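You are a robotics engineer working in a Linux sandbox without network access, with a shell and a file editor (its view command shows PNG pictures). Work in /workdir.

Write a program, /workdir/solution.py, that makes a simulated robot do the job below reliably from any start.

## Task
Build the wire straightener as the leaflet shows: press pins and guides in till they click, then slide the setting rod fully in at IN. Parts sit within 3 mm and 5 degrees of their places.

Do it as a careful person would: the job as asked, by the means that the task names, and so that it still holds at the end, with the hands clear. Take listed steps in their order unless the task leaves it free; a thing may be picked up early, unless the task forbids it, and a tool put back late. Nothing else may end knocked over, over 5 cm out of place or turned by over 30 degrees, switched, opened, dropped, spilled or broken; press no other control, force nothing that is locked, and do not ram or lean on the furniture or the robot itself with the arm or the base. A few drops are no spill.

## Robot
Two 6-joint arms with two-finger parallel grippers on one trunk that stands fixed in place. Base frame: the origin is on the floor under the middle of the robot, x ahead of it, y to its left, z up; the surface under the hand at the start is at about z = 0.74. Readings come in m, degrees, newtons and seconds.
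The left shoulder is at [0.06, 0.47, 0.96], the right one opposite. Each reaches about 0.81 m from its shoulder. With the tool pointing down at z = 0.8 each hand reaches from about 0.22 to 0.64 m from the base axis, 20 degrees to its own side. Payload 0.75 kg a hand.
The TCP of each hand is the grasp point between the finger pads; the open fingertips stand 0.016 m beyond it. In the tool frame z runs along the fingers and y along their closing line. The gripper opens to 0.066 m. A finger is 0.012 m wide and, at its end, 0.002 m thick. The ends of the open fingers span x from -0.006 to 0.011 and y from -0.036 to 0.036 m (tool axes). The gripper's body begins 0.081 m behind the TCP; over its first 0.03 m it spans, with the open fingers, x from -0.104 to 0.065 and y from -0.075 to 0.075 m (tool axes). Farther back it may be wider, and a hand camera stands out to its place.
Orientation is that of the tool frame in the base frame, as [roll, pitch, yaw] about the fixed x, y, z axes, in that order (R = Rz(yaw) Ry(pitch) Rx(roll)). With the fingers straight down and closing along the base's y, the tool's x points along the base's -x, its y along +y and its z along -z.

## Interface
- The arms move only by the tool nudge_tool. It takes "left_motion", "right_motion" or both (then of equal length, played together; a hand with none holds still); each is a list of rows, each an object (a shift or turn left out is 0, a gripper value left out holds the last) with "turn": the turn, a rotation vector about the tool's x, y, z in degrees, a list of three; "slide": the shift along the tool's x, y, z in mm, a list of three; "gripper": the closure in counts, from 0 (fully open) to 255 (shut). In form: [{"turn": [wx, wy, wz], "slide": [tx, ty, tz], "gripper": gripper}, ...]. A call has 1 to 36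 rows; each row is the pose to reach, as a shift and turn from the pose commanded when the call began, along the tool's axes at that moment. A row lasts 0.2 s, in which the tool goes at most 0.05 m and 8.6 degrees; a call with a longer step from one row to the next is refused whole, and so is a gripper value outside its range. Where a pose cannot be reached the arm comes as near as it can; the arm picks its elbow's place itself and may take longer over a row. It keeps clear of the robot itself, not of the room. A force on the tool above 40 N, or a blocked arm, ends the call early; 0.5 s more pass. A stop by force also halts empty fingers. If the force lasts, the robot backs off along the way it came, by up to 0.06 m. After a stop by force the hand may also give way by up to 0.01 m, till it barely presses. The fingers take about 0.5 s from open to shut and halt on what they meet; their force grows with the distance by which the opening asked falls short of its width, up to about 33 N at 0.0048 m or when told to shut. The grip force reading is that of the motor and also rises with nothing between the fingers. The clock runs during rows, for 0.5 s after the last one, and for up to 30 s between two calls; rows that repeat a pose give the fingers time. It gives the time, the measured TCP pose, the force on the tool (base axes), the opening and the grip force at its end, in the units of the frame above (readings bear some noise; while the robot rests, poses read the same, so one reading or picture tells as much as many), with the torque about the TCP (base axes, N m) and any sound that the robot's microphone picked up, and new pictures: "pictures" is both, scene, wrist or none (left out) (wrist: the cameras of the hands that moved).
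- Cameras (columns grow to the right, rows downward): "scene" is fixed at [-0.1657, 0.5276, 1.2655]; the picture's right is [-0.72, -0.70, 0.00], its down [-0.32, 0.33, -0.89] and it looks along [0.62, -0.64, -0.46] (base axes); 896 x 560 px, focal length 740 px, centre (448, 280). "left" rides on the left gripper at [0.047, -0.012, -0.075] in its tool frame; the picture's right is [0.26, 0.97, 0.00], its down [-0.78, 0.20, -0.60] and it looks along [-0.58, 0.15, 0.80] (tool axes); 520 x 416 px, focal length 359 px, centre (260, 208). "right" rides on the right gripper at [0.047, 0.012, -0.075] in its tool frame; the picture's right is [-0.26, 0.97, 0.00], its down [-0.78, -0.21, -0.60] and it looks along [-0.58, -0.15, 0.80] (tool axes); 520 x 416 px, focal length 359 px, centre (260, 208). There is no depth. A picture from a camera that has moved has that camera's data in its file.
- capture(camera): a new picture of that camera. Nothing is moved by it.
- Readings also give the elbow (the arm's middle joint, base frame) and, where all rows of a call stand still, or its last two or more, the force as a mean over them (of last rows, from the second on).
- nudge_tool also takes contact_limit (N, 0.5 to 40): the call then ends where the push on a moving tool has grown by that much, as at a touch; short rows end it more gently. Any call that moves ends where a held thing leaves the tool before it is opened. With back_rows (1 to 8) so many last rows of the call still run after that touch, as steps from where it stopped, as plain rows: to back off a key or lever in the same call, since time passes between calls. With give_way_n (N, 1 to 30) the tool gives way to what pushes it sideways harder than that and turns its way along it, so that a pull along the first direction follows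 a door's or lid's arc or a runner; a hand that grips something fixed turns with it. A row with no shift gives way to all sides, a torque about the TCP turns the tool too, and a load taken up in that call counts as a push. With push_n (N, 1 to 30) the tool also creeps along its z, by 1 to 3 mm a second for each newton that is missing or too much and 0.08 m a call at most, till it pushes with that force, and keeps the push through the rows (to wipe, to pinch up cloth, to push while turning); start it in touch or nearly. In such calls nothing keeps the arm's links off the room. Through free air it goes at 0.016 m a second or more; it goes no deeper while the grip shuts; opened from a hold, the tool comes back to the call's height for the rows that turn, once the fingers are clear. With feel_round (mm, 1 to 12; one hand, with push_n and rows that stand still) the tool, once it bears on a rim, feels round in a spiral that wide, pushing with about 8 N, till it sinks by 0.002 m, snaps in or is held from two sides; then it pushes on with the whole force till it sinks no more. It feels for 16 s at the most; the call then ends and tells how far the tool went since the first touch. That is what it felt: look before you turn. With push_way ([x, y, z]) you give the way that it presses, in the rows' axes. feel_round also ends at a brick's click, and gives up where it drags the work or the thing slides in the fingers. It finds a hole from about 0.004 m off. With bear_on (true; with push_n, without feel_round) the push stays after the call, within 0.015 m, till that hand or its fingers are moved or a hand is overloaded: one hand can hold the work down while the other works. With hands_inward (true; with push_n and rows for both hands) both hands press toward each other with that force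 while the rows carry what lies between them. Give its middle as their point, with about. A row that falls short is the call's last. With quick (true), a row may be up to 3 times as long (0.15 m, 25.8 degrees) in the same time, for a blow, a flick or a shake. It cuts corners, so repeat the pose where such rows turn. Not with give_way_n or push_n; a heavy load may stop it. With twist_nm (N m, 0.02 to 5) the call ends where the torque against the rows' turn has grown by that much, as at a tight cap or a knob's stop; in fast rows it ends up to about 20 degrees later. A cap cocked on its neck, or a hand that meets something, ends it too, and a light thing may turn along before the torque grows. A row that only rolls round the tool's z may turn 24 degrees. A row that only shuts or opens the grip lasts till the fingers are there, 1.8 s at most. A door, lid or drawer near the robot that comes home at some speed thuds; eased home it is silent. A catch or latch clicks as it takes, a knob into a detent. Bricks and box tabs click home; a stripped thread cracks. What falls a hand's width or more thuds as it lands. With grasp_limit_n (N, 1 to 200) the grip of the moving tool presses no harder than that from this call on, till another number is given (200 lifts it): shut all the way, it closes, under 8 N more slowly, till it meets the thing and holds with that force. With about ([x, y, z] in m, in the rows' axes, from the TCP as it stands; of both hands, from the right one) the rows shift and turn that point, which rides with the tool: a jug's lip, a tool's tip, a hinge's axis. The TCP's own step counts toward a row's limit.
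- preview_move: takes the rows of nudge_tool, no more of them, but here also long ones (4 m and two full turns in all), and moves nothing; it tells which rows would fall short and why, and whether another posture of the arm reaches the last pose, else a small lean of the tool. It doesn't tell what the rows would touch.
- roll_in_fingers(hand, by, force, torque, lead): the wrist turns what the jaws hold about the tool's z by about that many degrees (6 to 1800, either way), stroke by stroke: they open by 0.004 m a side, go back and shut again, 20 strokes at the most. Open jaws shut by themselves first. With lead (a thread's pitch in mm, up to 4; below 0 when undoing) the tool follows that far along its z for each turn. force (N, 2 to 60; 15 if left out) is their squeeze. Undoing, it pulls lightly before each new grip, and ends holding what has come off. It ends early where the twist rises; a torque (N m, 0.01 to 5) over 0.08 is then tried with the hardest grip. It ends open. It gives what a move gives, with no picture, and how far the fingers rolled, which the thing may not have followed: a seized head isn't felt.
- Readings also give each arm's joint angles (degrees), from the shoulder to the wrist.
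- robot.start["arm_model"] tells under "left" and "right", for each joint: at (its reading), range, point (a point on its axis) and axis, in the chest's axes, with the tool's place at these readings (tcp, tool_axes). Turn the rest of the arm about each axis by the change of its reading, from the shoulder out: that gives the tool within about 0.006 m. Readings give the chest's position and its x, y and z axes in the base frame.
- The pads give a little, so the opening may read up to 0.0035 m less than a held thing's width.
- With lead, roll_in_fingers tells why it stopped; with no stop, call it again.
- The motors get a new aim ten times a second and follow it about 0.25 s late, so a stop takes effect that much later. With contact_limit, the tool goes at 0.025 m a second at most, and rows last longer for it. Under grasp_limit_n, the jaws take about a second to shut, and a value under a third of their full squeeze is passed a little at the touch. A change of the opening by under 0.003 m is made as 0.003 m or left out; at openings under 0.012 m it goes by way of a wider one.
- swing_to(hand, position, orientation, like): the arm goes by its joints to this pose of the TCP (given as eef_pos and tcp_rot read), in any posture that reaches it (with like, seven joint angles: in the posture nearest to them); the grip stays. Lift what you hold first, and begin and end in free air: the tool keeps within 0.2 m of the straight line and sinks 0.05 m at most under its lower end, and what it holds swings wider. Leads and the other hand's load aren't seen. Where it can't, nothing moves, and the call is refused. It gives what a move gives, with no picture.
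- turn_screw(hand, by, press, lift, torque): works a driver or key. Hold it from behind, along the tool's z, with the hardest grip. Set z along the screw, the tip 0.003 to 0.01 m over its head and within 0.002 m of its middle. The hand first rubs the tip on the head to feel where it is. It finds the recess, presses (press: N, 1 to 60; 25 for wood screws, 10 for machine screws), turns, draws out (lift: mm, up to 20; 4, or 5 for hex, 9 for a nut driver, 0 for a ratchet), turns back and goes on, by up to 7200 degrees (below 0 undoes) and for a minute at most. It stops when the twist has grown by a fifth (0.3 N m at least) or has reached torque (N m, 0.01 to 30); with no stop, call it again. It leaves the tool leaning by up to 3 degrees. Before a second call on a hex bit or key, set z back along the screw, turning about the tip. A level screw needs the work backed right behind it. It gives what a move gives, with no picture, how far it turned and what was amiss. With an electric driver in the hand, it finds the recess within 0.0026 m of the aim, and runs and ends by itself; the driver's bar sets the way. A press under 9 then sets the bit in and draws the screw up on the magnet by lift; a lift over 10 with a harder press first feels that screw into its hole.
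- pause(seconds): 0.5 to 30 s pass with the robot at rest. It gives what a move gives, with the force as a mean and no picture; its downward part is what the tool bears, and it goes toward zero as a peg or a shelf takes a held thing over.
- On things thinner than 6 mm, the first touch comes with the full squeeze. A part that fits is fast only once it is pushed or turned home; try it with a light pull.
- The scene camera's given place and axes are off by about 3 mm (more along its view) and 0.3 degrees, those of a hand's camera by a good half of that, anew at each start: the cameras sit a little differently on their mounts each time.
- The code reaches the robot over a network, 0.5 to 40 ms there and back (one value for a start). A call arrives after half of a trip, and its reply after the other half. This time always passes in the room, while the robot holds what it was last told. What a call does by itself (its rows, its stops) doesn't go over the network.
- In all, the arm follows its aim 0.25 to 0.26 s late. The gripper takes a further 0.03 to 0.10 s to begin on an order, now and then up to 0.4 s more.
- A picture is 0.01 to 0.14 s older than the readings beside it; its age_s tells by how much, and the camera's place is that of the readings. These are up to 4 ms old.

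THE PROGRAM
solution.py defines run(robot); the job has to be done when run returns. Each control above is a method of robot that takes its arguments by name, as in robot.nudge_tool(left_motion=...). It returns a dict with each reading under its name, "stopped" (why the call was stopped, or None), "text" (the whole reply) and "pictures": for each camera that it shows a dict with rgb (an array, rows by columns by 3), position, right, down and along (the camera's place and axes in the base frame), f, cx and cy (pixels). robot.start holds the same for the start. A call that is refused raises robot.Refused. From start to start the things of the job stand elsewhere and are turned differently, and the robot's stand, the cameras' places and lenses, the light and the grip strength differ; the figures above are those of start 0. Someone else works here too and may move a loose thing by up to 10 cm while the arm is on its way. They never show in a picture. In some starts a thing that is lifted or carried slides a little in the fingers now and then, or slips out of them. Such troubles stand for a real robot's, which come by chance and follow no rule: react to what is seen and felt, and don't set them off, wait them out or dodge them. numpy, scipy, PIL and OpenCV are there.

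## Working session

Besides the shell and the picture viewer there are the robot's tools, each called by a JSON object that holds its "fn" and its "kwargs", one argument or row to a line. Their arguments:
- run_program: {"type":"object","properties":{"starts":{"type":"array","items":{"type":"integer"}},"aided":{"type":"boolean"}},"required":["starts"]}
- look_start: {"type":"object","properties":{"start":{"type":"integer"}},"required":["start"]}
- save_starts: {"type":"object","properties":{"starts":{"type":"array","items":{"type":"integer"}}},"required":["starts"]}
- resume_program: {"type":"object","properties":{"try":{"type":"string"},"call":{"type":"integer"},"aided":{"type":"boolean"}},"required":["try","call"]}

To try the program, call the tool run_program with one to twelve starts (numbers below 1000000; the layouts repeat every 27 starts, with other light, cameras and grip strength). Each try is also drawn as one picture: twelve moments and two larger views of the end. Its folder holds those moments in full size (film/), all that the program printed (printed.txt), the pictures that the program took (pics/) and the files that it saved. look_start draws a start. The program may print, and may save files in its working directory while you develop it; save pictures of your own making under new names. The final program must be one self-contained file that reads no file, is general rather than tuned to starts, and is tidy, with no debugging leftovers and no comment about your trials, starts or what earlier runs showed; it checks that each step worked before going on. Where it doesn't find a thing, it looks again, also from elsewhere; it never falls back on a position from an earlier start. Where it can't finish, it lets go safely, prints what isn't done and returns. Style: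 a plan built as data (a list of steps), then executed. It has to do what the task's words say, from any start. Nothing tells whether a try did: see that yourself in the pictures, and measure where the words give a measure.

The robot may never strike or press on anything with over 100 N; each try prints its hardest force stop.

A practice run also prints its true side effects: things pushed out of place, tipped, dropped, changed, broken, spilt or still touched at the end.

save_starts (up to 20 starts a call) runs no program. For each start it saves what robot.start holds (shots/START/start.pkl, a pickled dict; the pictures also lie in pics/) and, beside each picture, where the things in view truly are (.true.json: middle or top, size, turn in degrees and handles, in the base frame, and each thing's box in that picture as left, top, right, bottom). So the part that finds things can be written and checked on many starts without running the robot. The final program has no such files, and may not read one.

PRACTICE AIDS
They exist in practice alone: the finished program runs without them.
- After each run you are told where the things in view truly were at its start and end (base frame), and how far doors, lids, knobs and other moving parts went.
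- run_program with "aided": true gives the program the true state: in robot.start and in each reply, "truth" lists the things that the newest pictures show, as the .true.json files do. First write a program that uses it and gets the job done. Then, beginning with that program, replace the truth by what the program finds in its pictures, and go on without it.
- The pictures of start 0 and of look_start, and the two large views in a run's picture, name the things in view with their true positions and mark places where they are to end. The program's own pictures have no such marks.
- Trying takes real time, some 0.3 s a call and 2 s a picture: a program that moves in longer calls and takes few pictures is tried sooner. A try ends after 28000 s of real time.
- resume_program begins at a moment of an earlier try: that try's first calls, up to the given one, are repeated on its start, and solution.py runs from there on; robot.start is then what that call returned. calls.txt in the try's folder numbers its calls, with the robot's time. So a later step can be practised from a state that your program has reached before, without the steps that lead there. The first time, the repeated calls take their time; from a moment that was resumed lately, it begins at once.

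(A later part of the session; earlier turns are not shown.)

```bash
cd /workdir; cat src/m_work.py src/z_run.py
```

```text
# ------------------------------------------------------------------ handling parts

STILL, SLID = (1.5, 0.6, 2, 0.6, 0.6, 0.6), (4, 0.8, 4, 1.5, 14, 1.5)   # spreads of a part in the fingers


@dataclass
class Hold:
    """A part in a hand."""
    arm: Arm
    part: Thing         # in the tool's frame
    width: float
    seat: Seat = None   # the seat that it has entered

    @property
    def thing(self):
        return Thing(self.part.model, self.arm.tool() @ self.part.pose)

    @property
    def shape(self):
        return Shape(carry(self.part.pose, self.part.model.shape.points), self.part.solids)

    def tool_for(self, pose):
        return pose @ invert(self.part.pose)

    def foot(self, pose):
        """The point of the tool frame that is the middle of the part's underside at a pose."""
        heights = carry(pose, self.part.model.shape.points)[:, Z]
        return self.shape.points[heights < heights.min() + 0.5].mean(0)


def squared(approach, held):
    """Where a part ends up in the fingers: as nominal along and about the closing line, else where it lay."""
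    offset = untwist(invert(approach) @ invert(held) @ shift(*PAD))
    return shift(offset[0], 0.0, offset[2]) @ turn(Y, offset[4]) @ shift(*-PAD) @ held


class Handler(Explorer):
    """Picks parts up and puts them down."""

    def __init__(self, robot):
        super().__init__(robot)
        self.hold = None
        self.aimed = []   # the arm with the tool pose that it last went for

    @cached_property
    def planner(self):
        return Planner(self.arms, self.scene)

    def obstacles(self, arm):
        return super().obstacles(arm) + (self.hold.thing.solids if self.hold and self.hold.arm is not arm else [])

    def opening_for(self, arm, tool, width, *without):
        """The opening that leaves as much room outside the fingers as between them and the part."""
        obstacles = self.scene.near(place_of(tool), 150.0, *without)
        extras = np.arange(4.0, 17.0, 2.0)
        gaps = [arm.gaps(moved(tool, 3.0 * UP)[None], width + extra, obstacles)[0] for extra in extras]
        return width + extras[np.argmax(np.minimum(extras / 2, gaps) + 0.01 * extras)]

    def standoff(self, arm, tool):
        """A posture a little way back from a tool pose, from where its camera sees the place."""
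        poses = moved(tool @ shift(z=np.array([-40.0, -32.0, -25.0, -10.0, 0.0])), np.outer([0, 8, 14, 28, 30], UP))
        q = arm.joints_for(poses)
        room = np.minimum(arm.gaps(poses, arm.opening, self.obstacles(arm)), 6.0)
        return q[np.argmax(np.where(arm.can_take(q), room, NO) - 0.5 * np.arange(len(q)))]

    def refit(self, thing, view):
        """Corrects a loose part's pose from a close picture; strikes it off the map if it is not there."""
        others = self.scene.near(thing.place, 120.0, thing)
        found = fit_part(thing.model, thing.pose, [view], (2, 2, 0.6, 1.5, 1.5, 4), others, draws=400)
        log('  refit', thing.model.name, place_of(found.pose) - thing.place, '%.2f %d' % (found.support, found.count))  #DBG
        show('refit', [view], thing.model, found.pose, others)  #DBG
        if found.support < thing.model.support - 0.05:
            self.scene.forget(thing)
            raise Missing(thing.place, view)
        before, thing.pose = thing.pose, found.pose
        if angle_between(before[:3, Z], found.pose[:3, Z]) > 25:
            raise Setback("the %s lies otherwise than thought" % thing.model.name)

    def grasp(self, move, locate):
        """Shuts the fingers on a part after a close look at it; gives the hold."""
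        arm, thing = move.arm, move.thing
        self.aimed = [(arm, thing.pose @ move.approach)]
        self.park(self.other(arm))
        self.rig.grip(arm, min(OPEN, move.width + 24.0))
        locate(thing, self.view_from(arm, self.standoff(arm, thing.pose @ move.approach)))
        tool = thing.pose @ move.approach
        askew = abs((move.approach @ move.held)[Y, Y]) < 0.99
        opening = self.opening_for(arm, tool, move.width + 4.0 * askew, thing)
        self.rig.grip(arm, opening)
        self.rig.track(arm, tool @ shift(z=np.array([-24.0, -12.0, 0.0])))
        miss = self.rig.settle(arm, tool, PAD, np.array([1.5, 0.25 * (opening - move.width), 1.5]))
        if length(miss) > 4.5:
            raise Setback("the fingers do not get to the %s" % thing.model.name)
        self.rig.grip(arm, 0.0)
        log('  gripped %.1f of %.1f from %.1f' % (arm.opening, move.width, opening), miss)  #DBG
        if not -3.0 < arm.opening - move.width < 1.0:
            raise Setback("the fingers missed the %s" % thing.model.name)
        return Hold(arm, Thing(thing.model, squared(move.approach @ invert(tool) @ arm.tool(), move.held)), move.width)

    def pick(self, move):
        self.hold = self.grasp(move, self.refit)
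        self.scene.forget(move.thing)
        self.lift()

    def lift(self):
        arm = self.hold.arm
        self.gauge([self.look(arm, self.rig.glide(arm, moved(arm.tool(), LIFT * UP), picture=True, rests=1))])

    def gauge(self, views, others=(), spread=STILL):
        """Measures how the part sits in the fingers."""
        hold, tool = self.hold, self.hold.arm.tool()
        if hold.arm.opening < 5.0:
            self.hold = None
            raise Missing(hold.thing.place, views[0])
        still, slid = (fit(hold.part.model, hold.thing.pose, views, spread, others, tool, draws)
                       for spread, draws in ((spread, 800), (SLID, 1500)))
        found = slid if slid.support > still.support + 0.08 else still
        log('  gauge', untwist(shift(*-PAD) @ invert(tool) @ found.pose @ invert(hold.part.pose) @ shift(*PAD)), '%.2f %.2f %d' % (still.support, slid.support, found.count))  #DBG
        show('gauge', views, hold.part.model, found.pose, others)  #DBG
        if found.support > 0.45:
            hold.part.pose = invert(tool) @ found.pose

    def face(self, way, lift=LIFT):
        """Of the frames that leave the part in hand the same, chooses the best for going a way."""
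        hold = self.hold
        turned = self.planner.delivery(hold.arm, hold.part, hold.width, way, lift)
        if turned is None:
            raise Setback("the %s has slid in the fingers" % hold.part.model.name)
        hold.part.pose = hold.part.pose @ invert(turned)
        self.aimed = [(hold.arm, hold.tool_for(way[0][0]))]

    def carry_over(self, pose, height):
        """Takes the part in hand to some height over a pose, and gives a picture from there."""
        hold = self.hold
        return self.view_from(hold.arm, hold.arm.joints_for(moved(hold.tool_for(pose), height * UP)), hold.shape)

    def put_down(self, stop):
        hold, arm = self.hold, self.hold.arm
        self.face([(stop,)])
        self.gauge([self.carry_over(stop, LIFT)])
        tool, foot = hold.tool_for(stop), hold.foot(stop)
        goal = carry(tool, foot[None])[0]
        self.rig.track(arm, moved(tool, np.outer([14, 3], UP)))
        self.rig.sink(arm, foot, goal[Z] - 2.0)
        thing = Thing(hold.part.model, moved(stop, (arm.point(foot) - goal) * [1, 1, 0]))
        self.refit(thing, self.release(thing))

    def release(self, thing):
        """Leaves the part in hand, puts it on the map as the given thing, and gives a picture of it."""
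        hold, self.hold = self.hold, None
        opening = self.opening_for(hold.arm, hold.arm.tool(), hold.width)
        if hold.seat:
            self.scene.fitted[hold.seat] = thing
        else:
            self.scene.loose.append(thing)
        return self.let_go(hold.arm, opening)

    def let_go(self, arm, opening):
        """Opens the fingers, draws them back and up, and gives a picture from there."""
        self.rig.relax(arm)
        self.rig.grip(arm, opening)
        tool = arm.tool()
        self.rig.glide(arm, moved(tool @ shift(z=-8.0), 8.0 * UP), 0.15)
        back = self.standoff(arm, moved(tool, 10.0 * UP))
        return self.look(arm, self.rig.follow(arm, back[None], pace=0.3, picture=True, rests=1))

    def come_clear(self):
        """Empties the hand and takes it out from among the parts."""
        hold, arm = self.hold, self.rig.working
        if hold and hold.seat:
            self.release(hold.thing)
        elif hold:
            if hold.thing.place[Z] < BENCH + 60.0:
                with suppress(Setback):
                    self.lift()
            if self.hold:
                self.put_down(self.planner.any_stop(hold.arm, hold.part, hold.width))
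        elif arm.point(PAD)[Z] < BENCH + 55.0:
            with suppress(Setback):
                self.let_go(arm, min(OPEN, arm.opening + 7.0))


# ------------------------------------------------------------------ fitting parts into the bed

BED_STILL, BED_PUSHED = (1.5, 1.5, 1.0, 0.3, 0.3, 0.5), (6, 6, 1.5, 0.4, 0.4, 3)
NUDGES = ((0, 0), (0, 0), (1.2, 0), (-1.2, 0), (0, 1.2), (0, -1.2))   # ahead and aside, try by try
GENTLY, FIRMLY = (2, 5, 8), (4, 8, 12, 16, 20, 24, 28, 31)            # newtons
TIP = np.array([[0.0, 0.0, -ROD_TIP]])


class Fitter(Handler):
    """Sets parts into the bed and checks them."""

    def __init__(self, robot):
        super().__init__(robot)
        self.clicked = set()   # seats whose part has been pressed home
        self.done = set()      # seats whose part was seen at home, and finished steps

    def sight_bed(self, view):
        """The bed's pose as a camera sees it."""
        scene, whole = self.scene, self.scene.assembly()
        others = scene.near(scene.bed.place, 200.0, *scene.work()) + (self.hold.thing.solids if self.hold else [])
        found = fit(whole, scene.bed.pose, [view], BED_STILL, others, draws=400)
        if found.support < 0.6:
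            pushed = fit(whole, scene.bed.pose, [view], BED_PUSHED, others, draws=1500)
            found = pushed if pushed.support > found.support + 0.03 else found
        log('  bed', untwist(invert(scene.bed.pose) @ found.pose), '%.2f %d' % (found.support, found.count))  #DBG
        show('bed', [view], whole, found.pose, others)  #DBG
        if found.support < 0.4:
            raise Setback("the bed is not where it was")
        return found.pose

    def follow_bed(self, view):
        """Like `sight_bed`, and brings the map up to date."""
        bed = self.sight_bed(view)
        self.scene.move_bed(bed)
        return bed

    def anchored(self, views, bed):
        """Those pictures that show the bed, with their cameras moved so that they show it at a pose."""
        shifted = []
        for view in views:
            with suppress(Setback):
                shifted.append(view.shifted(bed @ invert(self.sight_bed(view))))
        return shifted

    def measure(self, seat, pose, views):
        """A part near a pose at its seat, from anchored pictures."""
        others = self.scene.near(place_of(pose), 200.0, self.scene.fitted.get(seat))
        narrow, wide = (fit(seat.model, pose, views, spread, others, pose, draws) for spread, draws in (
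            ((0.4, 0.4, 2.0 + 0.4 * seat.way[0], 1, 1, 1), 500), ((3, 3, 4, 6, 6, 6), 1200)))
        found = wide if wide.support > narrow.support + 0.05 else narrow
        log('  CHECK', seat.model.name, np.array(seat.stance(invert(self.scene.bed.pose) @ found.pose)), '%.2f %.2f %d' % (narrow.support, wide.support, found.count))  #DBG
        show('check', views, seat.model, found.pose, others)  #DBG
        return found

    def judge(self, seat, found):
        """Notes from a measurement whether a part is at home, stands proud in its seat, or lies loose."""
        scene, thing = self.scene, self.scene.fitted[seat]
        height, miss, tilt = seat.stance(invert(scene.bed.pose) @ found.pose)
        self.done.discard(seat)
        thing.pose = found.pose
        if height > seat.depth + 1.0 or miss > 2.2 or tilt > 12.0:
            scene.forget(thing)
            scene.loose.append(thing)
        elif height < seat.leeway and tilt < 5.0 and (seat in self.clicked or not seat.clicks):
            thing.pose = scene.bed.pose @ seat.pose
            self.done.add(seat)

    def check(self, seat, view):
        """Judges a part that was just put into its seat; gives its pose as the camera sees it."""
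        correction = self.follow_bed(view) @ invert(self.scene.bed.pose)
        found = self.measure(seat, self.scene.fitted[seat].pose, [view.shifted(invert(correction))])
        if found.support < 0.5:
            raise Missing(place_of(found.pose), view)
        self.judge(seat, found)
        return correction @ found.pose

    def bear_down(self, seat, arm, tool, point, depth, forces):
        """Lands a point of the tool on its goal and bears down from there; gives how far it sank."""
        clicks = self.rig.clicks
        self.rig.aim(arm, tool, point)
        self.rig.sink(arm, point, carry(tool, point[None])[0, Z] - 2.6)
        log('  LANDED', seat.model.name, arm.point(point) - carry(tool, point[None])[0], 'tilt %.0f' % angle_between(tool[:3, Z], -UP))  #DBG
        try:
            return self.rig.bear_down(arm, tool, point, depth, forces)
        finally:
            log('  SUNK', arm.point(point) - carry(tool, point[None])[0], 'of %.1f' % depth, self.rig.clicks - clicks)  #DBG
            if self.rig.clicks > clicks:
                self.clicked.add(seat)

    def set_in(self, seat):
        """Lowers the part in hand into its seat and lets go."""
        hold, arm, mouth = self.hold, self.hold.arm, seat.pose @ shift(z=seat.depth)
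        self.face(self.planner.way_into(seat), seat.lift)
        view = self.carry_over(self.scene.bed.pose @ mouth, 18.0)
        self.gauge([view])
        bed = self.follow_bed(view)
        for ahead, aside in NUDGES:
            view = self.look(arm, self.rig.glide(
                arm, moved(hold.tool_for(bed @ mouth), 4.0 * UP), 0.15, picture=True, rests=1))
            self.gauge([view])
            bed = self.follow_bed(view)
            tool = hold.tool_for(bed @ mouth)
            forward = unit(tool[:3, X] * [-1, -1, 0])
            tool = moved(tool, ahead * forward + aside * np.cross(UP, forward))
            sunk = self.bear_down(seat, arm, tool, hold.foot(mouth), seat.depth - seat.way[0], GENTLY)
            if sunk > min(0.6 * seat.depth, 3.4):
                hold.seat = seat
                proud = max(seat.depth - sunk, 0.0) * seat.clicks
                self.check(seat, self.release(Thing(seat.model, self.scene.bed.pose @ seat.pose @ shift(z=proud))))
                return
            self.rig.glide(arm, moved(tool, 9.0 * UP), 0.15)
        raise Setback("the %s does not go in" % seat.model.name)

    def press(self, seat):
        """Presses a part that stands proud with the shut fingertips."""
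        thing = self.scene.fitted[seat]
        arm, tool, tip = self.planner.presser(thing)
        self.aimed, before = [(arm, tool)], thing.place
        self.park(self.other(arm))
        self.rig.grip(arm, 36.0)
        seen = self.check(seat, self.view_from(arm, self.standoff(arm, tool)))
        if seat in self.done or seat not in self.scene.fitted:
            return
        tool = moved(tool, place_of(seen) - before)
        height = seat.stance(invert(self.scene.bed.pose) @ thing.pose)[0]
        self.rig.grip(arm, 0.0)
        self.rig.track(arm, moved(tool, np.outer([14, 4], UP)))
        sunk = self.bear_down(seat, arm, tool, tip, height + 8.0, FIRMLY if seat.clicks else GENTLY)
        if height < 1.5:
            self.clicked.add(seat)   # it was down already and has taken the whole force
        thing.pose = moved(thing.pose, -np.clip(height if seat in self.clicked else sunk, 0.0, max(height, 0.0)) * UP)
        self.rig.relax(arm)
        self.rig.glide(arm, moved(arm.tool(), 12.0 * UP), 0.15)
        self.rig.grip(arm, 36.0)
        self.check(seat, self.view_from(arm, self.standoff(arm, tool)))

    def post(self, arm, seat):
        """Brings a hand's camera to watch the rod's entry from the side; tells whether it could."""
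        entry, holder = self.scene.bed.pose @ seat.pose, self.hold.arm
        mouth = place_of(entry @ shift(z=-15.0))
        obstacles = self.obstacles(arm) + [solid.at(shift(*-60.0 * entry[:3, Z])) for solid in holder.solids()[:8]]
        self.rig.grip(arm, OPEN)
        q = np.vstack([viewpoints(arm, mouth, distance, obstacles, (30, 45, 60)) for distance in (190.0, 240.0, 290.0)])
        rays = place_of(arm.camera(q)) - mouth
        worth = (length(np.cross(unit(rays), entry[:3, Z])) - length(rays) / 500 - 0.3 * unit(rays)[:, Z]
                 + np.minimum(length(place_of(arm.tool(q)) - holder.point(PAD)), 300.0) / 600)
        for goal in q[np.argsort(-worth)[:8]]:
            if route(arm, goal, obstacles, OPEN) is not None:
                self.travel(arm, goal)
                return True
        return False

    def sight_rod(self, *sides):
        """Measures the rod in hand, also in pictures from the side; gives the bed's pose."""
        view = self.look(self.hold.arm)
        bed = self.follow_bed(view)
        views = [view] + self.anchored(sides, bed)
        work = [solid.at(bed @ invert(self.scene.bed.pose)) for thing in self.scene.work() for solid in thing.solids]
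        self.gauge(views, work, STILL if len(views) == 1 else (1.5, 0.6, 1.5, 0.6, 2, 0.6))
        log('  ROD', np.array(WIRE_PATH.stance(invert(bed) @ self.hold.thing.pose)), 'tip', carry(invert(bed) @ self.hold.thing.pose, TIP)[0] - [-85, 0, 7.5], 'bed', self.scene.bed.place, heading(bed[:3, X]), self.rig.reply[self.hold.arm.hand + '_ft_force'])  #DBG
        return bed

    def thread(self, seat):
        """Puts the tip of the rod in hand into the first guide, then slides the rod in."""
        hold, arm, witness = self.hold, self.hold.arm, self.other(self.hold.arm)
        self.face(self.planner.way_into(seat), seat.lift)
        self.gauge([self.carry_over(self.scene.bed.pose @ seat.pose @ shift(z=seat.way[-1]), 15.0)])
        posted = self.post(witness, seat)

        def sight():
            return self.sight_rod(self.look(witness) if posted else self.rig.scene_view(self.calibration.scene_pose()))

        def tool_at(bed, ahead):
            return hold.tool_for(bed @ seat.pose @ shift(z=seat.depth + np.array(ahead, float)))

        for _ in range(4):
            trim = 0.0
            for ahead in (30, 20, 12, 6):
                trim = self.rig.track(arm, tool_at(sight(), [ahead]), trim)
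            bed = sight()
            self.rig.settle(arm, tool_at(bed, 6), carry(hold.part.pose, TIP)[0], 1.2)
            trim = self.rig.track(arm, tool_at(bed, [1, -4, -10]), trim)
            bed = sight()
            left, miss, _ = seat.stance(invert(bed) @ hold.thing.pose)
            if left < seat.depth - 6.0 and miss < 2.5:
                hold.seat = seat
                self.park(witness)
                return self.slide(trim)
            self.rig.track(arm, tool_at(bed, [10, 30]))
        raise Setback("the rod does not go in")

    def slide(self, trim=0.0):
        """Slides the rod in hand home along the wire's path, and lets go."""
        hold, seat = self.hold, self.hold.seat
        before = np.inf
        while True:
            bed = self.sight_rod()
            left = seat.stance(invert(bed) @ hold.thing.pose)[0]
            if left < 0.5 or before - left < 0.5:
                break
            stations = np.linspace(left, max(left - 30.0, 8.0) if left > 12.0 else -2.5, 4)[1:]
            trim = self.rig.track(hold.arm, hold.tool_for(bed @ seat.pose @ shift(z=stations)), trim)
            before = left
        self.check(seat, self.release(Thing(ROD, self.scene.bed.pose @ invert(bed) @ hold.thing.pose)))

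    def slide_on(self, seat):
        """Takes the rod again where it sticks out of the bed, and slides it further."""
        thing = self.scene.fitted[seat]
        move = self.planner.regrip(thing, [(thing.pose, thing), (self.scene.bed.pose @ seat.pose, thing)])
        if move.worth == NO:
            raise Setback("the rod cannot be taken again")
        self.hold = self.grasp(move, self.refit)
        self.hold.seat = seat
        self.scene.forget(thing)
        self.slide()


# ------------------------------------------------------------------ the job

MOST_MOVES = 24   # for one seat, with those that mend setbacks


@dataclass(eq=False)
class Step:
    words: str
    action: Callable   # makes one move for a seat, or for the step if it has no seats
    seats: list = ()


class Builder(Fitter):
    """Works through the steps and mends what goes wrong."""

    def __init__(self, robot):
        super().__init__(robot)
        self.presses = Counter()

    def prepare(self, step):
        self.survey()
        self.done.add(step)

    def make_room(self, step):
        move = self.planner.clearing()
        if move:
            self.make(move)
        else:
            self.done.add(step)

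    def make(self, move):
        """Picks a part up; tells whether it is still in hand and bound for the bed."""
        log('MOVE', move.thing.model.name, move.arm.hand, move.thing.place, 'final' if move.stop is None else place_of(move.stop), 'worth %.1f' % move.worth, 'tilt %.0f' % angle_between((move.thing.pose @ move.approach)[:3, Z], -UP), 't %.0f' % self.rig.reply['time_s'])  #DBG
        self.pick(move)
        if move.stop is not None:
            self.put_down(move.stop)
        return move.stop is None

    def fetch(self, seat):
        """Makes one move toward a seat; tells whether its part is in hand now."""
        stretch = seat.model in (GUIDE, ROD) and self.planner.awkward(seat) and self.planner.haul()
        if stretch:
            self.haul(*stretch)
            return False
        return self.make(self.planner.plan(seat))

    def haul(self, move, beds):
        """Draws the bed over the bench by one of its pins."""
        log('HAUL', move.arm.hand, self.scene.bed.place, heading(self.scene.bed.pose[:3, X]), '->', place_of(beds[-1]), heading(beds[-1, :3, X]))  #DBG
        arm = self.grasp(move, lambda pin, view: self.follow_bed(view)).arm
        grip = invert(self.scene.bed.pose) @ arm.tool()
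        self.rig.track(arm, moved(beds @ grip, 2.0 * UP))
        self.scene.move_bed(arm.tool() @ invert(grip))
        self.follow_bed(self.let_go(arm, move.width + 12.0))
        log('  hauled', self.scene.bed.place, heading(self.scene.bed.pose[:3, X]))  #DBG

    def stand_in(self, seat):
        """One move for an upright part; one that will not be pressed home is taken out again."""
        thing = self.scene.fitted.get(seat)
        if thing is None:
            if self.fetch(seat):
                self.set_in(seat)
        elif self.presses[thing] < 3 or seat in self.clicked:
            self.presses[thing] += 1
            self.press(seat)
        else:
            self.scene.forget(thing)
            self.scene.loose.append(thing)

    def slide_in(self, seat):
        """One move for the rod."""
        if seat in self.scene.fitted:
            self.slide_on(seat)
        elif self.fetch(seat):
            self.thread(seat)

    def audit(self, views, seat):
        """Checks what stands loosely in the bed, and whether a lost part has fallen into the seat at hand."""
        scene = self.scene
        if seat not in scene.fitted and isinstance(seat, Seat) and scene.missing(seat.model):
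            scene.fitted[seat] = Thing(seat.model, scene.bed.pose @ seat.pose @ shift(z=seat.way[0] * seat.clicks))
        for seat, thing in reversed(list(scene.fitted.items())):
            if not (seat in self.clicked and seat in self.done) and all(top.under is not seat for top in scene.fitted):
                found = self.measure(seat, thing.pose, views)
                if found.support > 0.45:
                    self.judge(seat, found)
                elif found.count > 40 or seat not in self.done:
                    self.done.discard(seat)
                    scene.forget(thing)

    def review(self, views, middle, reach, seat):
        """Brings the map up to date from new pictures; tells whether nothing is lost."""
        scene = self.scene
        if not scene.refind_bed(views):
            return False
        self.audit(self.anchored(best_views(views, scene.bed.place + 15.0 * UP, (), 3), scene.bed.pose), seat)
        scene.weed(views)
        if scene.missing(ROD):
            scene.stand = scene.find_block(STAND, views, BENCH) or scene.stand
            scene.find_rod(views)
        Search(scene, views, middle, reach).run()
        log('REVIEW missing', [scene.missing(model) for model in KIT], 'bed', scene.bed.place, heading(scene.bed.pose[:3, X]))  #DBG
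        return not any(map(scene.missing, KIT))

    def recover(self, setback, seat):
        """Comes clear after a setback and looks about, farther afield if something is lost."""
        missing = isinstance(setback, Missing)
        place, *views = setback.args if missing else [self.rig.working.point(PAD)]
        self.planner.shunned += [] if missing else self.aimed
        self.aimed = []
        self.come_clear()
        views += self.pictures_of(place, 3)
        if length((place - self.scene.bed.place)[:2]) > 60.0:
            views += self.pictures_of(self.scene.bed.place, 2)
        if not self.review(views, place, 140.0, seat):
            self.review(views + self.tour(self.scene.middle), self.scene.middle, 400.0, seat)

    def pending(self, plan):
        """What is left of the steps: a seat that is begun comes first, then the far before the near."""
        def rank(seat):
            return (seat not in self.scene.fitted, -(self.scene.bed.pose @ seat.pose)[X, 3]) if self.scene else ()

        return [(step, goal) for step in plan for goal in sorted(step.seats, key=rank) or [step]
                if goal not in self.done]

    def execute(self, plan):
        """Works through the steps, going back to any that has come undone."""
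        moves, setback = Counter(), None
        while self.pending(plan):
            step, goal = self.pending(plan)[0]
            moves[goal] += 1
            if moves[goal] > (MOST_MOVES if self.scene else 3):
                break
            try:
                if setback and self.scene:
                    self.recover(setback, goal)
                else:
                    CHECKPOINT(self, goal)  #DBG
                    step.action(self, goal)
                setback = None
            except Setback as trouble:
                log('SETBACK', type(trouble).__name__, trouble.args[0])  #DBG
                setback = trouble

    def withdraw(self):
        """Leaves both hands empty and clear."""
        for _ in range(3):
            with suppress(Setback):
                if self.scene:
                    self.come_clear()
                for arm in self.arms:
                    self.park(arm)
                return


PLAN = [Step("map the bench", Builder.prepare),
        Step("move parts away that the work would hem in", Builder.make_room),
        Step("set the five bushes into the bed", Builder.stand_in, BUSHES),
        Step("put a roller on each bush", Builder.stand_in, ROLLERS),
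        Step("press the five axle pins in till they click", Builder.stand_in, PINS),
        Step("press the two wire guides in till they click", Builder.stand_in, GUIDES),
        Step("slide the setting rod fully in at IN", Builder.slide_in, [WIRE_PATH])]


def run(robot):
    builder = Builder(robot)
    builder.execute(PLAN)
    builder.withdraw()
    left = Counter(step for step, _ in builder.pending(PLAN))
    for step, count in left.items():
        print("Not done: %s%s." % (step.words, " (%d left)" % count if len(step.seats) > 1 else ""))
    if not left:
        print("The wire straightener is built.")
```

```bash
cd /workdir; cat dev/harness.py dev/build.py dev/sol_whole.py dev/lg.sh dev/mv.sh dev/ov.py dev/vw.py dev/p1.py dev/mp.py; ls runs
```

```text
"""Development wrapper: logs, overlays, state dumps and resuming."""
import sys,pickle,time,traceback,os,types,shutil,glob
def load():
    lib=types.ModuleType('lib'); sys.modules['lib']=lib; src=open('/workdir/dev/lib.py').read(); open('lib.py','w').write(src); exec(compile(src,os.path.abspath('lib.py'),'exec'),lib.__dict__); return lib
def allseats(L): return L.BUSHES+L.ROLLERS+L.PINS+L.GUIDES+[L.WIRE_PATH]
class Proxy:
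    def __init__(s,robot,st,start=None): s.r=robot; s.st=st; s.start=start or robot.start; s.Refused=robot.Refused
    def __getattr__(s,name):
        f=getattr(s.r,name)
        def g(**a):
            r=f(**a); s.st.count+=1
            for l in r.get('text','').split('\n'):
                if l.startswith('heard') or 'out of reach' in l or 'short' in l: print('      [%s]'%l[:200],file=s.st.f)
            if r.get('stopped'): print('      [STOPPED %s]'%r['stopped'][:200],file=s.st.f)
            return r
        return g
def state(L,b):
    S=allseats(L); sc=b.scene; fit=list(sc.fitted.values())
    return dict(errors=[a.errors for a in b.arms],commands=[a.command for a in b.arms],sure=[a.sure for a in b.arms],joints=[a.joints for a in b.arms],tints=[b.tints.get(a) for a in b.arms+[None]],
      things=[(t.model.name,t.pose) for t in sc.things() if t not in fit],fitted=[(S.index(k),t.pose) for k,t in sc.fitted.items()],clicked=[S.index(k) for k in b.clicked],done=[S.index(k) for k in b.done if k in S],scene_pose=b.calibration.scene_pose())
def restore(L,b,d):
    S=allseats(L); M={m.name:m for m in list(L.KIT)+[L.STATION,L.LEAFLET,L.STAND,L.BED]}
    sc=b.scene=L.Scene(L.np.array([P for n,P in d['things'] if n=='tray']))
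    for n,P in d['things']:
        if n in('station','leaflet','stand','bed'): setattr(sc,n,L.Thing(M[n],P))
        elif n!='tray': sc.loose.append(L.Thing(M[n],P))
    sc.fitted={S[k]:L.Thing(S[k].model,P) for k,P in d['fitted']}; b.clicked={S[k] for k in d['clicked']}; b.done={S[k] for k in d['done']}|set(L.PLAN[:1])
    for a,e,c,s,q in zip(b.arms,d['errors'],d['commands'],d['sure'],d['joints']): a.errors,a.command,a.sure,a.joints=e,c,s,q
    b.tints=dict(zip(b.arms+[None],d['tints'])); b.calibration=types.SimpleNamespace(scene_pose=lambda:d['scene_pose'])
def attach(L,robot,cls=None):
    np,cv2=L.np,L.cv2; f=open('log.txt','w'); calls=[]; n=[0]; os.makedirs('ov',exist_ok=True); st=types.SimpleNamespace(b=None,calls=calls,f=f,count=0,points={})
    L.LOG.append(lambda *a:print(*(('%.2f'%x if isinstance(x,float) else x) for x in a),file=f,flush=True))
    def show(tag,views,model,pose,others):
        for view in views:
            e=L.sighted(model,pose,view,others); uv,nn=view.normals(*L.posed(pose,e))
            if len(e): off,cl=view.edge_search(uv,nn,1.5)
            else: off=cl=np.zeros(0)
            n[0]+=1; pickle.dump((tag,cv2.imencode('.jpg',view.rgb[...,::-1],[1,95])[1],uv,(cl>.25)&(abs(off)<1),view.project(L.place_of(pose)[None])[0],
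                dict(cam=view.pose,f=view.focal,c=view.centre,pose=pose,model=getattr(model,'name','assembly'),joints=view.joints,hand=view.arm and view.arm.hand,opening=view.arm and view.arm.opening,blockers=[(s.corners.astype('f4'),s.planes.astype('f4')) for s in view.blockers])),open('ov/%04d.pkl'%n[0],'wb'))
            print('      #%d c%d'%(n[0],st.count),file=f)
    L.SHOW.append(show); play=L.Rig.play
    def play2(self,arm,commands,opening=None,picture=False):
        q0=arm.joints.copy()
        try: return play(self,arm,commands,opening,picture)
        finally:
            r=self.reply; J=arm.jacobian(arm.joints); F=np.array(r[arm.hand+'_ft_force']); T=np.array(r[arm.hand+'_ft_torque'])
            calls.append((arm.hand,sys._getframe(1).f_code.co_name,sys._getframe(2).f_code.co_name,q0,np.array(commands)[-3:],arm.joints.copy(),J[:3].T@F*np.degrees(.001)+J[3:].T@T,F,bool(st.b and st.b.hold),st.count))
    L.Rig.play=play2
    start=None; found=None
    if robot.start['time_s']>1:
        for p in sorted(glob.glob('/workdir/runs/*/points.pkl')):
            for k,d in pickle.load(open(p,'rb')).items():
                if abs(d['time']-robot.start['time_s'])<15 and max(abs(np.subtract(robot.start[h+'_eef_pos'],d['eef'][h])).max() for h in('left','right'))<3e-4: found=(p,k,d)
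        start=pickle.load(open(found[2]['origin'],'rb'))['start']; st.count=found[1]; print('RESUMED',found[:2],file=f)
    b=st.b=(cls or L.Builder)(Proxy(robot,st,start)); mb=b.map_bench; st.origin=None
    if found: restore(L,b,found[2]); b.rig.note(robot.start); st.origin=found[2]['origin']; b.done|=set(L.PLAN[:2])
    def m(views):
        b.scene=mb(views); dump(L,b,views,'map.pkl'); L.log('MAP missing',[b.scene.missing(m) for m in L.KIT],'bed',b.scene.bed.place,L.heading(b.scene.bed.pose[:3,0])); return b.scene
    b.map_bench=m
    def checkpoint(b,goal):
        if b.scene and not b.hold:
            S=allseats(L); r=b.rig.reply; print('POINT c%d t%.0f'%(st.count,r['time_s']),(goal.model.name,S.index(goal)) if goal in S else '','done',sum(k in S for k in b.done),file=f,flush=True)
            st.points[st.count]=dict(state(L,b),time=r['time_s'],eef={h:r[h+'_eef_pos'] for h in('left','right')},origin=st.origin); pickle.dump(st.points,open('points.pkl','wb'))
    L.CHECKPOINT=checkpoint
    if not found:
        os.makedirs('/workdir/dbg/starts',exist_ok=True); st.origin='/workdir/dbg/starts/%d_%d.pkl'%(time.time(),abs(hash(tuple(robot.start['left_eef_pos'])))%10**8)
        pickle.dump(dict(start={k:v for k,v in robot.start.items() if k!='truth'}),open(st.origin,'wb'))
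    return st
def dump(L,e,views,name):
    cv2=L.cv2; s={k:v for k,v in e.rig.robot.start.items() if k!='truth'}
    pickle.dump(dict(state(L,e),start=s,views=[(None if v.arm is None else e.arms.index(v.arm),v.joints,v.pose,cv2.imencode('.png',v.rgb)[1],v.focal,v.centre,[(b.corners,b.planes) for b in v.blockers]) for v in views]),open(name,'wb'))
def guarded(st,fn):
    try: fn()
    except Exception: print(traceback.format_exc(),file=st.f,flush=True); print('EXCEPTION')
    finally:
        pickle.dump(st.calls,open('calls.pkl','wb')); print('END cpu %.0f sim %.0f calls %d'%(time.process_time(),st.b.rig.reply['time_s'],st.count),file=st.f,flush=True)
import glob,sys
def source(final=False):
    s=''.join(open(f).read() for f in sorted(glob.glob('/workdir/src/*.py'))).rstrip()+'\n'
    return ''.join(l for l in s.splitlines(True) if not(final and l.rstrip().endswith('#DBG')))
if __name__=='__main__':
    open('/workdir/dev/lib.py','w').write(source())
    if 'final' in sys.argv: open('/workdir/solution.py','w').write(source(True))
import sys; sys.path.insert(0,'/workdir/dev')
import harness
def run(robot):
    L=harness.load(); st=harness.attach(L,robot); L.Builder=lambda robot:st.b
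    harness.guarded(st,lambda:L.run(robot))
#!/bin/bash
# lg.sh RUN [pattern]
grep -E "${2:-MOVE|SUNK|CHECK|SETBACK|STOPPED|heard|Error|REVIEW|HAUL|hauled|END|weeded|ROD}" /workdir/runs/$1/log.txt | sed -E 's/; the commanded pose is now the measured one//; s/\[ +/[/g; s/  +/ /g' | cut -c1-150
#!/bin/bash
# mv.sh RUN n [exclude]: the log of the n-th move
awk -v n=$2 '/^MOVE|^HAUL/{k++} k==n{print}' /workdir/runs/$1/log.txt | grep -vE "${3:-track|settle}" | sed -E 's/\[ +/[/g; s/  +/ /g; s/\. /.0 /g' | awk '/^ #/{printf "%s",$1; next} /^ (aim|sink|bear|track|settle)/{ if($1==p){$1=""; printf " |%s",$0} else {p=$1; printf "\n%s",$0}; next} {p=""; printf "\n%s ",$0}' | cut -c1-${4:-420}; echo
import sys,pickle,cv2,numpy as np,glob
# ov.py RUN n[:r] ... ; r=0 whole picture
d=glob.glob('/workdir/runs/%s*'%sys.argv[1])[0]; ims=[]; S=416
for a in sys.argv[2:]:
    n,r=(list(map(int,a.split(':')))+[70])[:2]; tag,jpg,uv,ok,c=pickle.load(open(d+"/ov/%04d.pkl"%n,"rb"))[:5]; im=cv2.imdecode(jpg,1)
    if r==0: c=np.array(im.shape[1::-1])/2; r=im.shape[1]/2
    s=S/2/r; im=cv2.warpAffine(im,np.array([[s,0,(r-c[0])*s],[0,s,(r-c[1])*s]]),(S,S),flags=cv2.INTER_CUBIC)
    for p,g in zip((uv-c+r)*s,ok): cv2.circle(im,(int(round(p[0])),int(round(p[1]))),1,(0,255,0) if g else (255,0,255),-1)
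    cv2.putText(im,'%d %s'%(n,tag),(3,15),0,.55,(0,255,255),2); ims.append(im)
k=min(4,len(ims)); ims+=[ims[0]*0]*(-len(ims)%k); cv2.imwrite('/workdir/dbg/a.png',np.vstack([np.hstack(ims[i:i+k]) for i in range(0,len(ims),k)]))
from mp import *
import harness,lib
def rec(run,n): return pickle.load(open(glob.glob('/workdir/runs/%s*'%run)[0]+'/ov/%04d.pkl'%n,'rb'))
def getview(run,n):
    tag,jpg,uv,ok,c,d=rec(run,n); v=View(dict(rgb=cv2.imdecode(jpg,1)[...,::-1],f=d['f'],cx=d['c'][0]+.5,cy=d['c'][1]+.5),d['cam'])
    v.blockers=[Solid(a.astype(float),b.astype(float)) for a,b in d['blockers']]; v.joints=d['joints']; v.d=d; return v
def builder(run,call):
    P=pickle.load(open(glob.glob('/workdir/runs/%s*'%run)[0]+'/points.pkl','rb')); d=P[max(k for k in P if k<=call)]
    b=Builder(FakeRobot(pickle.load(open(d['origin'],'rb'))['start'])); harness.restore(lib,b,d); return b
from mp import *
import sys
def way_ok(b,arm,goal,opening,load=None):
    if np.isnan(goal).any(): return False
    ob=b.obstacles(arm); ok=route(arm,goal,ob,opening,load) is not None
    if not ok and route(arm,PARKED,ob,opening,load) is not None:
        arm.joints=PARKED.copy(); ok=route(arm,goal,ob,opening,load) is not None
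    arm.joints=goal.copy(); return ok
def sim(k):
    b,_=loadmap(k,False,Builder); sc=b.scene; pl=b.planner; out=[]; t0=time.time(); b.done.add(PLAN[0]); n=Counter()
    def do(m,seat):
        arm=m.arm; tool=m.thing.pose@m.approach; o=b.other(arm); s=''
        if abs(o.joints-PARKED).max()>5 and not way_ok(b,o,PARKED,o.opening): s+='!park'
        arm.opening=min(OPEN,m.width+24)
        if not way_ok(b,arm,b.standoff(arm,tool),arm.opening): s+='!to'
        sc.forget(m.thing); b.hold=h=Hold(arm,Thing(m.thing.model,m.held),m.width); arm.opening=m.width; arm.joints=arm.joints_for(moved(tool,LIFT*UP))
        try:
            if m.stop is None: b.face(pl.way_into(seat),seat.lift); g=sc.bed.pose@seat.pose@shift(z=seat.way[-1] if seat is WIRE_PATH else seat.depth); hh=18; end=sc.bed.pose@seat.pose
            else: b.face([(m.stop,)]); g=end=m.stop; hh=LIFT
            if not way_ok(b,arm,arm.joints_for(moved(h.tool_for(g),hh*UP)),m.width,h.shape): s+='!carry'
            if seat is WIRE_PATH and m.stop is None:
                b.travel=lambda *a,**k:None; b.rig.grip=lambda *a:None; s+='' if b.post(o,seat) else '!post'
            arm.opening=m.width+12; arm.joints=b.standoff(arm,moved(h.tool_for(end),10*UP))
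        except Setback as e: s+='!face'; end=m.stop if m.stop is not None else sc.bed.pose@seat.pose
        b.hold=None; t=Thing(m.thing.model,end)
        out.append('%s%s%s%.0f/%.0f%s'%(t.model.name[:2] if t.model is ROD else t.model.name[0],arm.hand[0].upper(),('' if m.stop is None else '>')+'*'*(pl.least==NO),angle_between(tool[:3,2],-UP),m.worth,s))
        if m.stop is None:
            sc.fitted[seat]=t; b.done.add(seat)
            if t.model in(PIN,GUIDE):
                t.pose=moved(end,seat.way[0]*UP)
                try:
                    a,T,_=pl.presser(t); out[-1]+='p%s%.0f'%(a.hand[0],angle_between(T[:3,2],-UP))
                    if a is not arm: way_ok(b,arm,PARKED,arm.opening)
                    a.opening=36.
                    if not way_ok(b,a,b.standoff(a,T),36.): out[-1]+='!pr'
                except Setback: out[-1]+='!press'
                t.pose=end
        else: sc.loose.append(t)
    while b.pending(PLAN):
        step,goal=b.pending(PLAN)[0]; n[goal]+=1
        try:
            if n[goal]>12: raise Setback('loop')
            if goal is PLAN[1]:
                m=pl.clearing()
                if m: out.append('clear:'); do(m,None)
                else: b.done.add(goal)
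                continue
            if goal.model in(GUIDE,ROD):
                pl.least=MAKESHIFT; out.append('(%.1f)'%max(w.max() for w in pl.seatings(goal).values()))
                h=pl.awkward(goal) and pl.haul()
                if h: sc.move_bed(h[1][-1]); out.append('H%s%.0f'%(h[0].arm.hand[0],heading(sc.bed.pose[:3,0]))); continue
            do(pl.plan(goal),goal)
        except Setback as s:
            out.append('!!%s!!'%(s.args[0],)); b.done.add(goal)
            if isinstance(goal,Seat):
                L=[t for t in sc.loose if t.model is goal.model]; L and sc.forget(L[0]); sc.fitted[goal]=Thing(goal.model,sc.bed.pose@goal.pose)
    print(k,'%.0fs'%(time.time()-t0),sum('>' in o for o in out),' '.join(out),flush=True)
if __name__=='__main__':
    for k in list(map(int,sys.argv[1:])) or maps(): sim(k)
from m1 import *
import lib
MODELS={m.name:m for m in list(KIT)+[STATION,LEAFLET,STAND,BED]}
def scene_of(L):
    sc=Scene(np.array([P for n,P in L if n=='tray']))
    for n,P in L:
        if n in('station','leaflet','stand','bed'): setattr(sc,n,Thing(MODELS[n],P))
        elif n!='tray': sc.loose.append(Thing(MODELS[n],P))
    return sc
def maps():
    out={}
    for f in sorted(glob.glob('/workdir/runs/*/map.pkl')): out.setdefault(int(f.split('start')[1].split('/')[0])%27,f)
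    for s in STARTS: out.setdefault(s,None)
    return dict(sorted(out.items()))
def loadmap(k,views=True,cls=None):
    f=maps()[k] if isinstance(k,int) else k
    if f is None:
        rig,c,V,truth=load(k); e=(cls or Explorer)(rig.robot); e.scene=scene_of(pickle.load(open(f'../dbg/map_{k}.pkl','rb')))
        for a,b in zip(e.arms,rig.arms): a.errors=b.errors; a.joints=PARKED.copy()
        import f1; f1.tint(V,e.scene.middle); return e,V
    d=pickle.load(open(f,'rb')); e=(cls or Explorer)(FakeRobot(d['start'])); e.scene=scene_of(d['things']); V=[]
    for a,er in zip(e.arms,d['errors']): a.errors=er; a.joints=PARKED.copy()
    for i,q,P,png,fo,ce,bl in d['views'] if views else ():
        v=View(dict(rgb=cv2.imdecode(png,1),f=fo,cx=ce[0]+.5,cy=ce[1]+.5),P,None if i is None else e.arms[i]); v.joints=q; v.blockers=[Solid(*b) for b in bl]; v.tint=d['tints'][2 if i is None else i]; V.append(v)
    return e,V
def ov2(view,model,pose,r,s,others=()):
    im=overlay(view,Model('',[],drawn(line((0,0,0),(0,0,.1),1),-UP)),pose,r,s); e=sighted(model,pose,view,others); uv,n=view.normals(*posed(pose,e)); off,cl=view.edge_search(uv,n,1.5); c=view.project(place_of(pose)[None])[0]
    for p,g in zip((uv-c+r)*s,(cl>.25)&(abs(off)<1)): cv2.circle(im,(int(round(p[0])),int(round(p[1]))),1,(0,255,0) if g else (255,0,255),-1)
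    return im
003_start8
004_start6
005_start14
005_start21
005_start6
005_start9
006_start9
007_start21
007_start6
008_start0
008_start1
008_start10
008_start16
008_start20
008_start25
008_start4
008_start7
008_start8
009_start25
010_start10
011_start10
012_start29
012_start30
012_start32
012_start33
012_start36
012_start38
012_start39
012_start40
012_start41
013_start13
013_start6
014_start13
015_start13
016_start13
016_start2
016_start20
016_start6
016_start7
016_start9
017_start13
017_start2
017_start4
017_start6
```

View /workdir/start0/pics/000_scene.png

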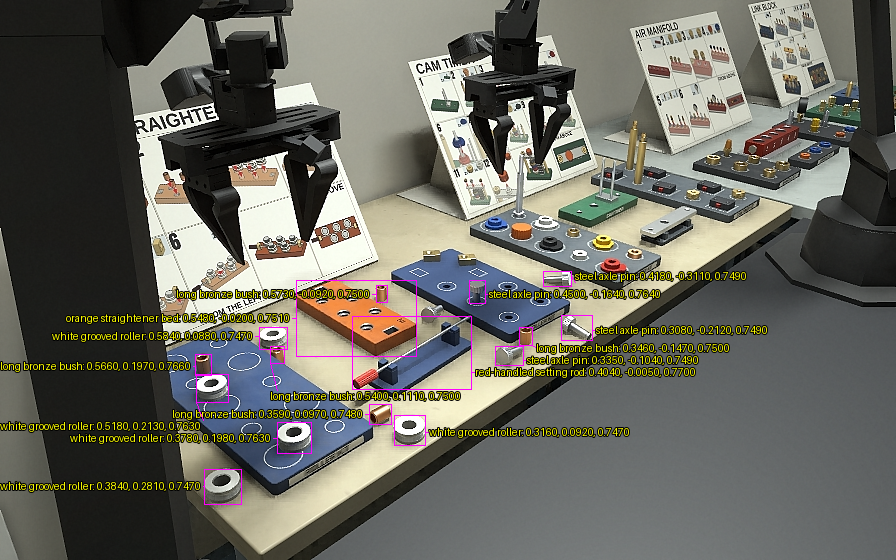

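```bash
cd /workdir; dev/lg.sh 017_start13 "MOVE|LANDED|SUNK|CHECK|SETBACK|heard|REVIEW" | head -120
```

```text
MOVE bush right [280.1 -75.8 750.2] final worth 19.3 tilt 15 t 63
 LANDED bush [-0.5 0.1 -3.5] tilt 14
 SUNK [-0.5 0.1 -3.5] of 4.0 0
 CHECK bush [0.4 0.1 0.2] 0.88 0.87 58
MOVE bush left [267.7 294.3 750.1] final worth 18.4 tilt 29 t 121
 LANDED bush [-0.2 0.5 -3.5] tilt 31
 SUNK [-0.2 0.5 -3.5] of 4.0 0
 CHECK bush [-3.1 0.7 1.8] 0.63 0.68 50
MOVE bush left [262.7 113.1 750. ] final worth 19.2 tilt 15 t 160
 LANDED bush [-0.2 -0.7 -3.7] tilt 16
 SUNK [-0.2 -0.7 -3.7] of 4.0 0
 CHECK bush [-1.2 0.1 0.2] 0.80 0.82 42
MOVE bush left [448.7 213.2 765.6] final worth 18.3 tilt 29 t 195
 LANDED bush [-0.5 0.8 -4. ] tilt 30
 SUNK [-0.5 0.8 -4. ] of 4.0 0
 CHECK bush [-2.3 2.3 1. ] 0.66 0.72 64
MOVE bush right [480.7 -22.8 765.7] [519.5 -149.9 766. ] worth 10.0 tilt 16 t 239
MOVE bush right [519.8 -151.3 766.5] final worth 19.3 tilt 15 t 268
 LANDED bush [0.7 0.1 -2.7] tilt 15
 SUNK [0.5 -0.2 -4.7] of 4.0 0
 CHECK bush [-0.2 0.1 0.4] 0.79 0.78 68
MOVE bush left [372.9 89.3 749.8] final worth 19.1 tilt 15 t 301
 LANDED bush [-0.2 0.1 -3.3] tilt 15
 SUNK [0.4 -0.2 -3.2] of 4.0 0
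 CHECK bush [-2.9 0.1 0.1] 0.73 0.76 48
MOVE roller left [562.2 272.5 756.4] final worth 15.3 tilt 50 t 345
 LANDED roller [-0.8 0.9 -6.4] tilt 38
 SUNK [0.1 0. -14.1] of 14.0 0
 CHECK roller [-0.2 0.2 1.2] 0.81 0.82 77
MOVE roller right [268. 33. 747.1] final worth 13.9 tilt 24 t 392
 LANDED roller [-1.1 0.1 -3.9] tilt 24
 SUNK [0.1 -0.2 -15.5] of 14.0 0
 CHECK roller [1. 0.4 0.5] 0.86 0.84 72
MOVE roller left [550.9 167.4 763.1] final worth 14.6 tilt 20 t 428
 LANDED roller [-0.7 0.7 -1.3] tilt 21
 SUNK [-0.7 0.8 -15.9] of 14.0 0
 CHECK roller [0. 0.5 1.5] 0.80 0.80 79
MOVE roller left [316.7 275. 747.2] final worth 11.7 tilt 30 t 464
 LANDED roller [-1. 1.3 -4.8] tilt 30
 SUNK [-0.3 0.3 -15.7] of 14.0 0
 CHECK roller [-0. 0.2 1.3] 0.83 0.85 78
MOVE roller left [615.7 243.5 747. ] final worth 13.8 tilt 20 t 499
 LANDED roller [-1.9 1.5 -3.1] tilt 21
 SUNK [-0.8 0.5 -15.9] of 14.0 0
 CHECK roller [0.3 0.4 0.9] 0.87 0.85 78
MOVE pin right [391.3 -157. 763.7] final worth 19.4 tilt 15 t 526
 LANDED pin [-1.9 -0.7 -4.7] tilt 15
 SUNK [0.4 0.9 -21.5] of 21.0 0
 CHECK pin [9.8 0.3 0.3] 0.74 0.78 54
 CHECK pin [10. 0.4 0.4] 0.75 0.74 51
 LANDED pin [1.2 2.1 -0. ] tilt 10
 [heard: snap]
 SUNK [-0.5 0.2 -9.6] of 18.0 1
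 CHECK pin [0.1 0.5 0.3] 0.71 0.69 48
MOVE pin right [328.9 -157. 763.9] final worth 18.8 tilt 25 t 586
 LANDED pin [-1.2 -0.5 -4. ] tilt 26
 SUNK [0.8 1.1 -20.9] of 21.0 0
 CHECK pin [9.9 0.2 0.1] 0.81 0.80 54
 CHECK pin [9.7 0.3 0.5] 0.68 0.68 54
 LANDED pin [1.5 1.9 -0.9] tilt 20
 [heard: snap]
 SUNK [-0.2 -0.1 -10.5] of 17.7 1
 CHECK pin [-0.8 0.5 0.2] 0.72 0.74 52
MOVE pin right [453.4 -156.9 763.7] final worth 17.8 tilt 35 t 651
 LANDED pin [-1. -1.2 -4.8] tilt 36
 SUNK [1. 1.2 -20.8] of 21.0 0
 CHECK pin [10.1 8. 0.9] 0.25 0.73 56
MOVE pin left [498.6 55.1 778.1] final worth 15.9 tilt 20 t 693
SETBACK Missing [498.6 55.1 778.1]
 CHECK pin [4.5 2. 2. ] 0.58 0.58 120
 CHECK roller [0.9 4.3 2.7] 0.59 0.67 75
 CHECK roller [-5.5 0.1 0.4] 0.53 0.53 128
 CHECK bush [-0.2 0.8 0.3] 0.74 0.00 9
REVIEW missing [0, 0, 0, 0, 0] bed [493.7 3.6 762. ] -84.72
SETBACK Setback no grip takes a roller to its seat
 CHECK pin [25.8 3.1 3.6] 0.54 0.48 28
 CHECK roller [-1. 3.6 4.3] 0.44 0.51 72
 CHECK roller [-0.7 1.7 15.8] 0.37 0.64 37
 CHECK bush [3.8 2.9 3. ] 0.00 0.81 40
 CHECK bush [0. 1.1 0. ] 0.00 0.00 0
 CHECK bush [-0. 1.7 0. ] 0.00 0.00 0
REVIEW missing [0, 0, 0, 1, 1] bed [493.5 3.9 762. ] -84.68
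MOVE roller left [475.9 30.1 770.4] [419.5 150.1 763.5] worth 10.6 tilt 15 t 790
MOVE bush right [474.3 30. 771.8] final worth 12.7 tilt 22 t 826
SETBACK Setback the bed is not where it was
MOVE bush left [411. 19.2 749.4] final worth 19.1 tilt 15 t 937
SETBACK Setback the bed is not where it was
MOVE bush left [408.8 20.6 749.4] final worth 19.1 tilt 15 t 1042
SETBACK Setback the bed is not where it was
MOVE bush left [409.4 20.1 749.6] final worth 18.9 tilt 15 t 1157
 LANDED bush [-2. -0.9 -0.9] tilt 15
 SUNK [0.2 -2.3 -1. ] of 4.0 0
 LANDED bush [-0.8 -1.9 2.2] tilt 15
 SUNK [-0.4 -2.9 2. ] of 4.0 0
SETBACK Setback the bed is not where it was
MOVE bush left [399.1 9.5 749.7] final worth 18.7 tilt 20 t 1319
SETBACK Setback the bed is not where it was
MOVE bush left [399.5 48.9 749.4] final worth 18.6 tilt 25 t 1426
SETBACK Setback the bed is not where it was
MOVE bush left [398.4 50.5 749.4] final worth 17.4 tilt 25 t 1533
SETBACK Setback the bed is not where it was
MOVE bush left [399.5 50.2 749.8] final worth 16.6 tilt 40 t 1643
SETBACK Setback the bed is not where it was
MOVE bush left [400.5 50.2 749.4] final worth 16.2 tilt 34 t 1755
SETBACK Setback the bed is not where it was
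MOVE bush left [399.2 50.1 749.4] final worth 16.0 tilt 40 t 1864
SETBACK Setback the bed is not where it was
MOVE bush left [399.2 49.5 749.5] final worth 15.3 tilt 39 t 1977
SETBACK Setback the bed is not where it was
```

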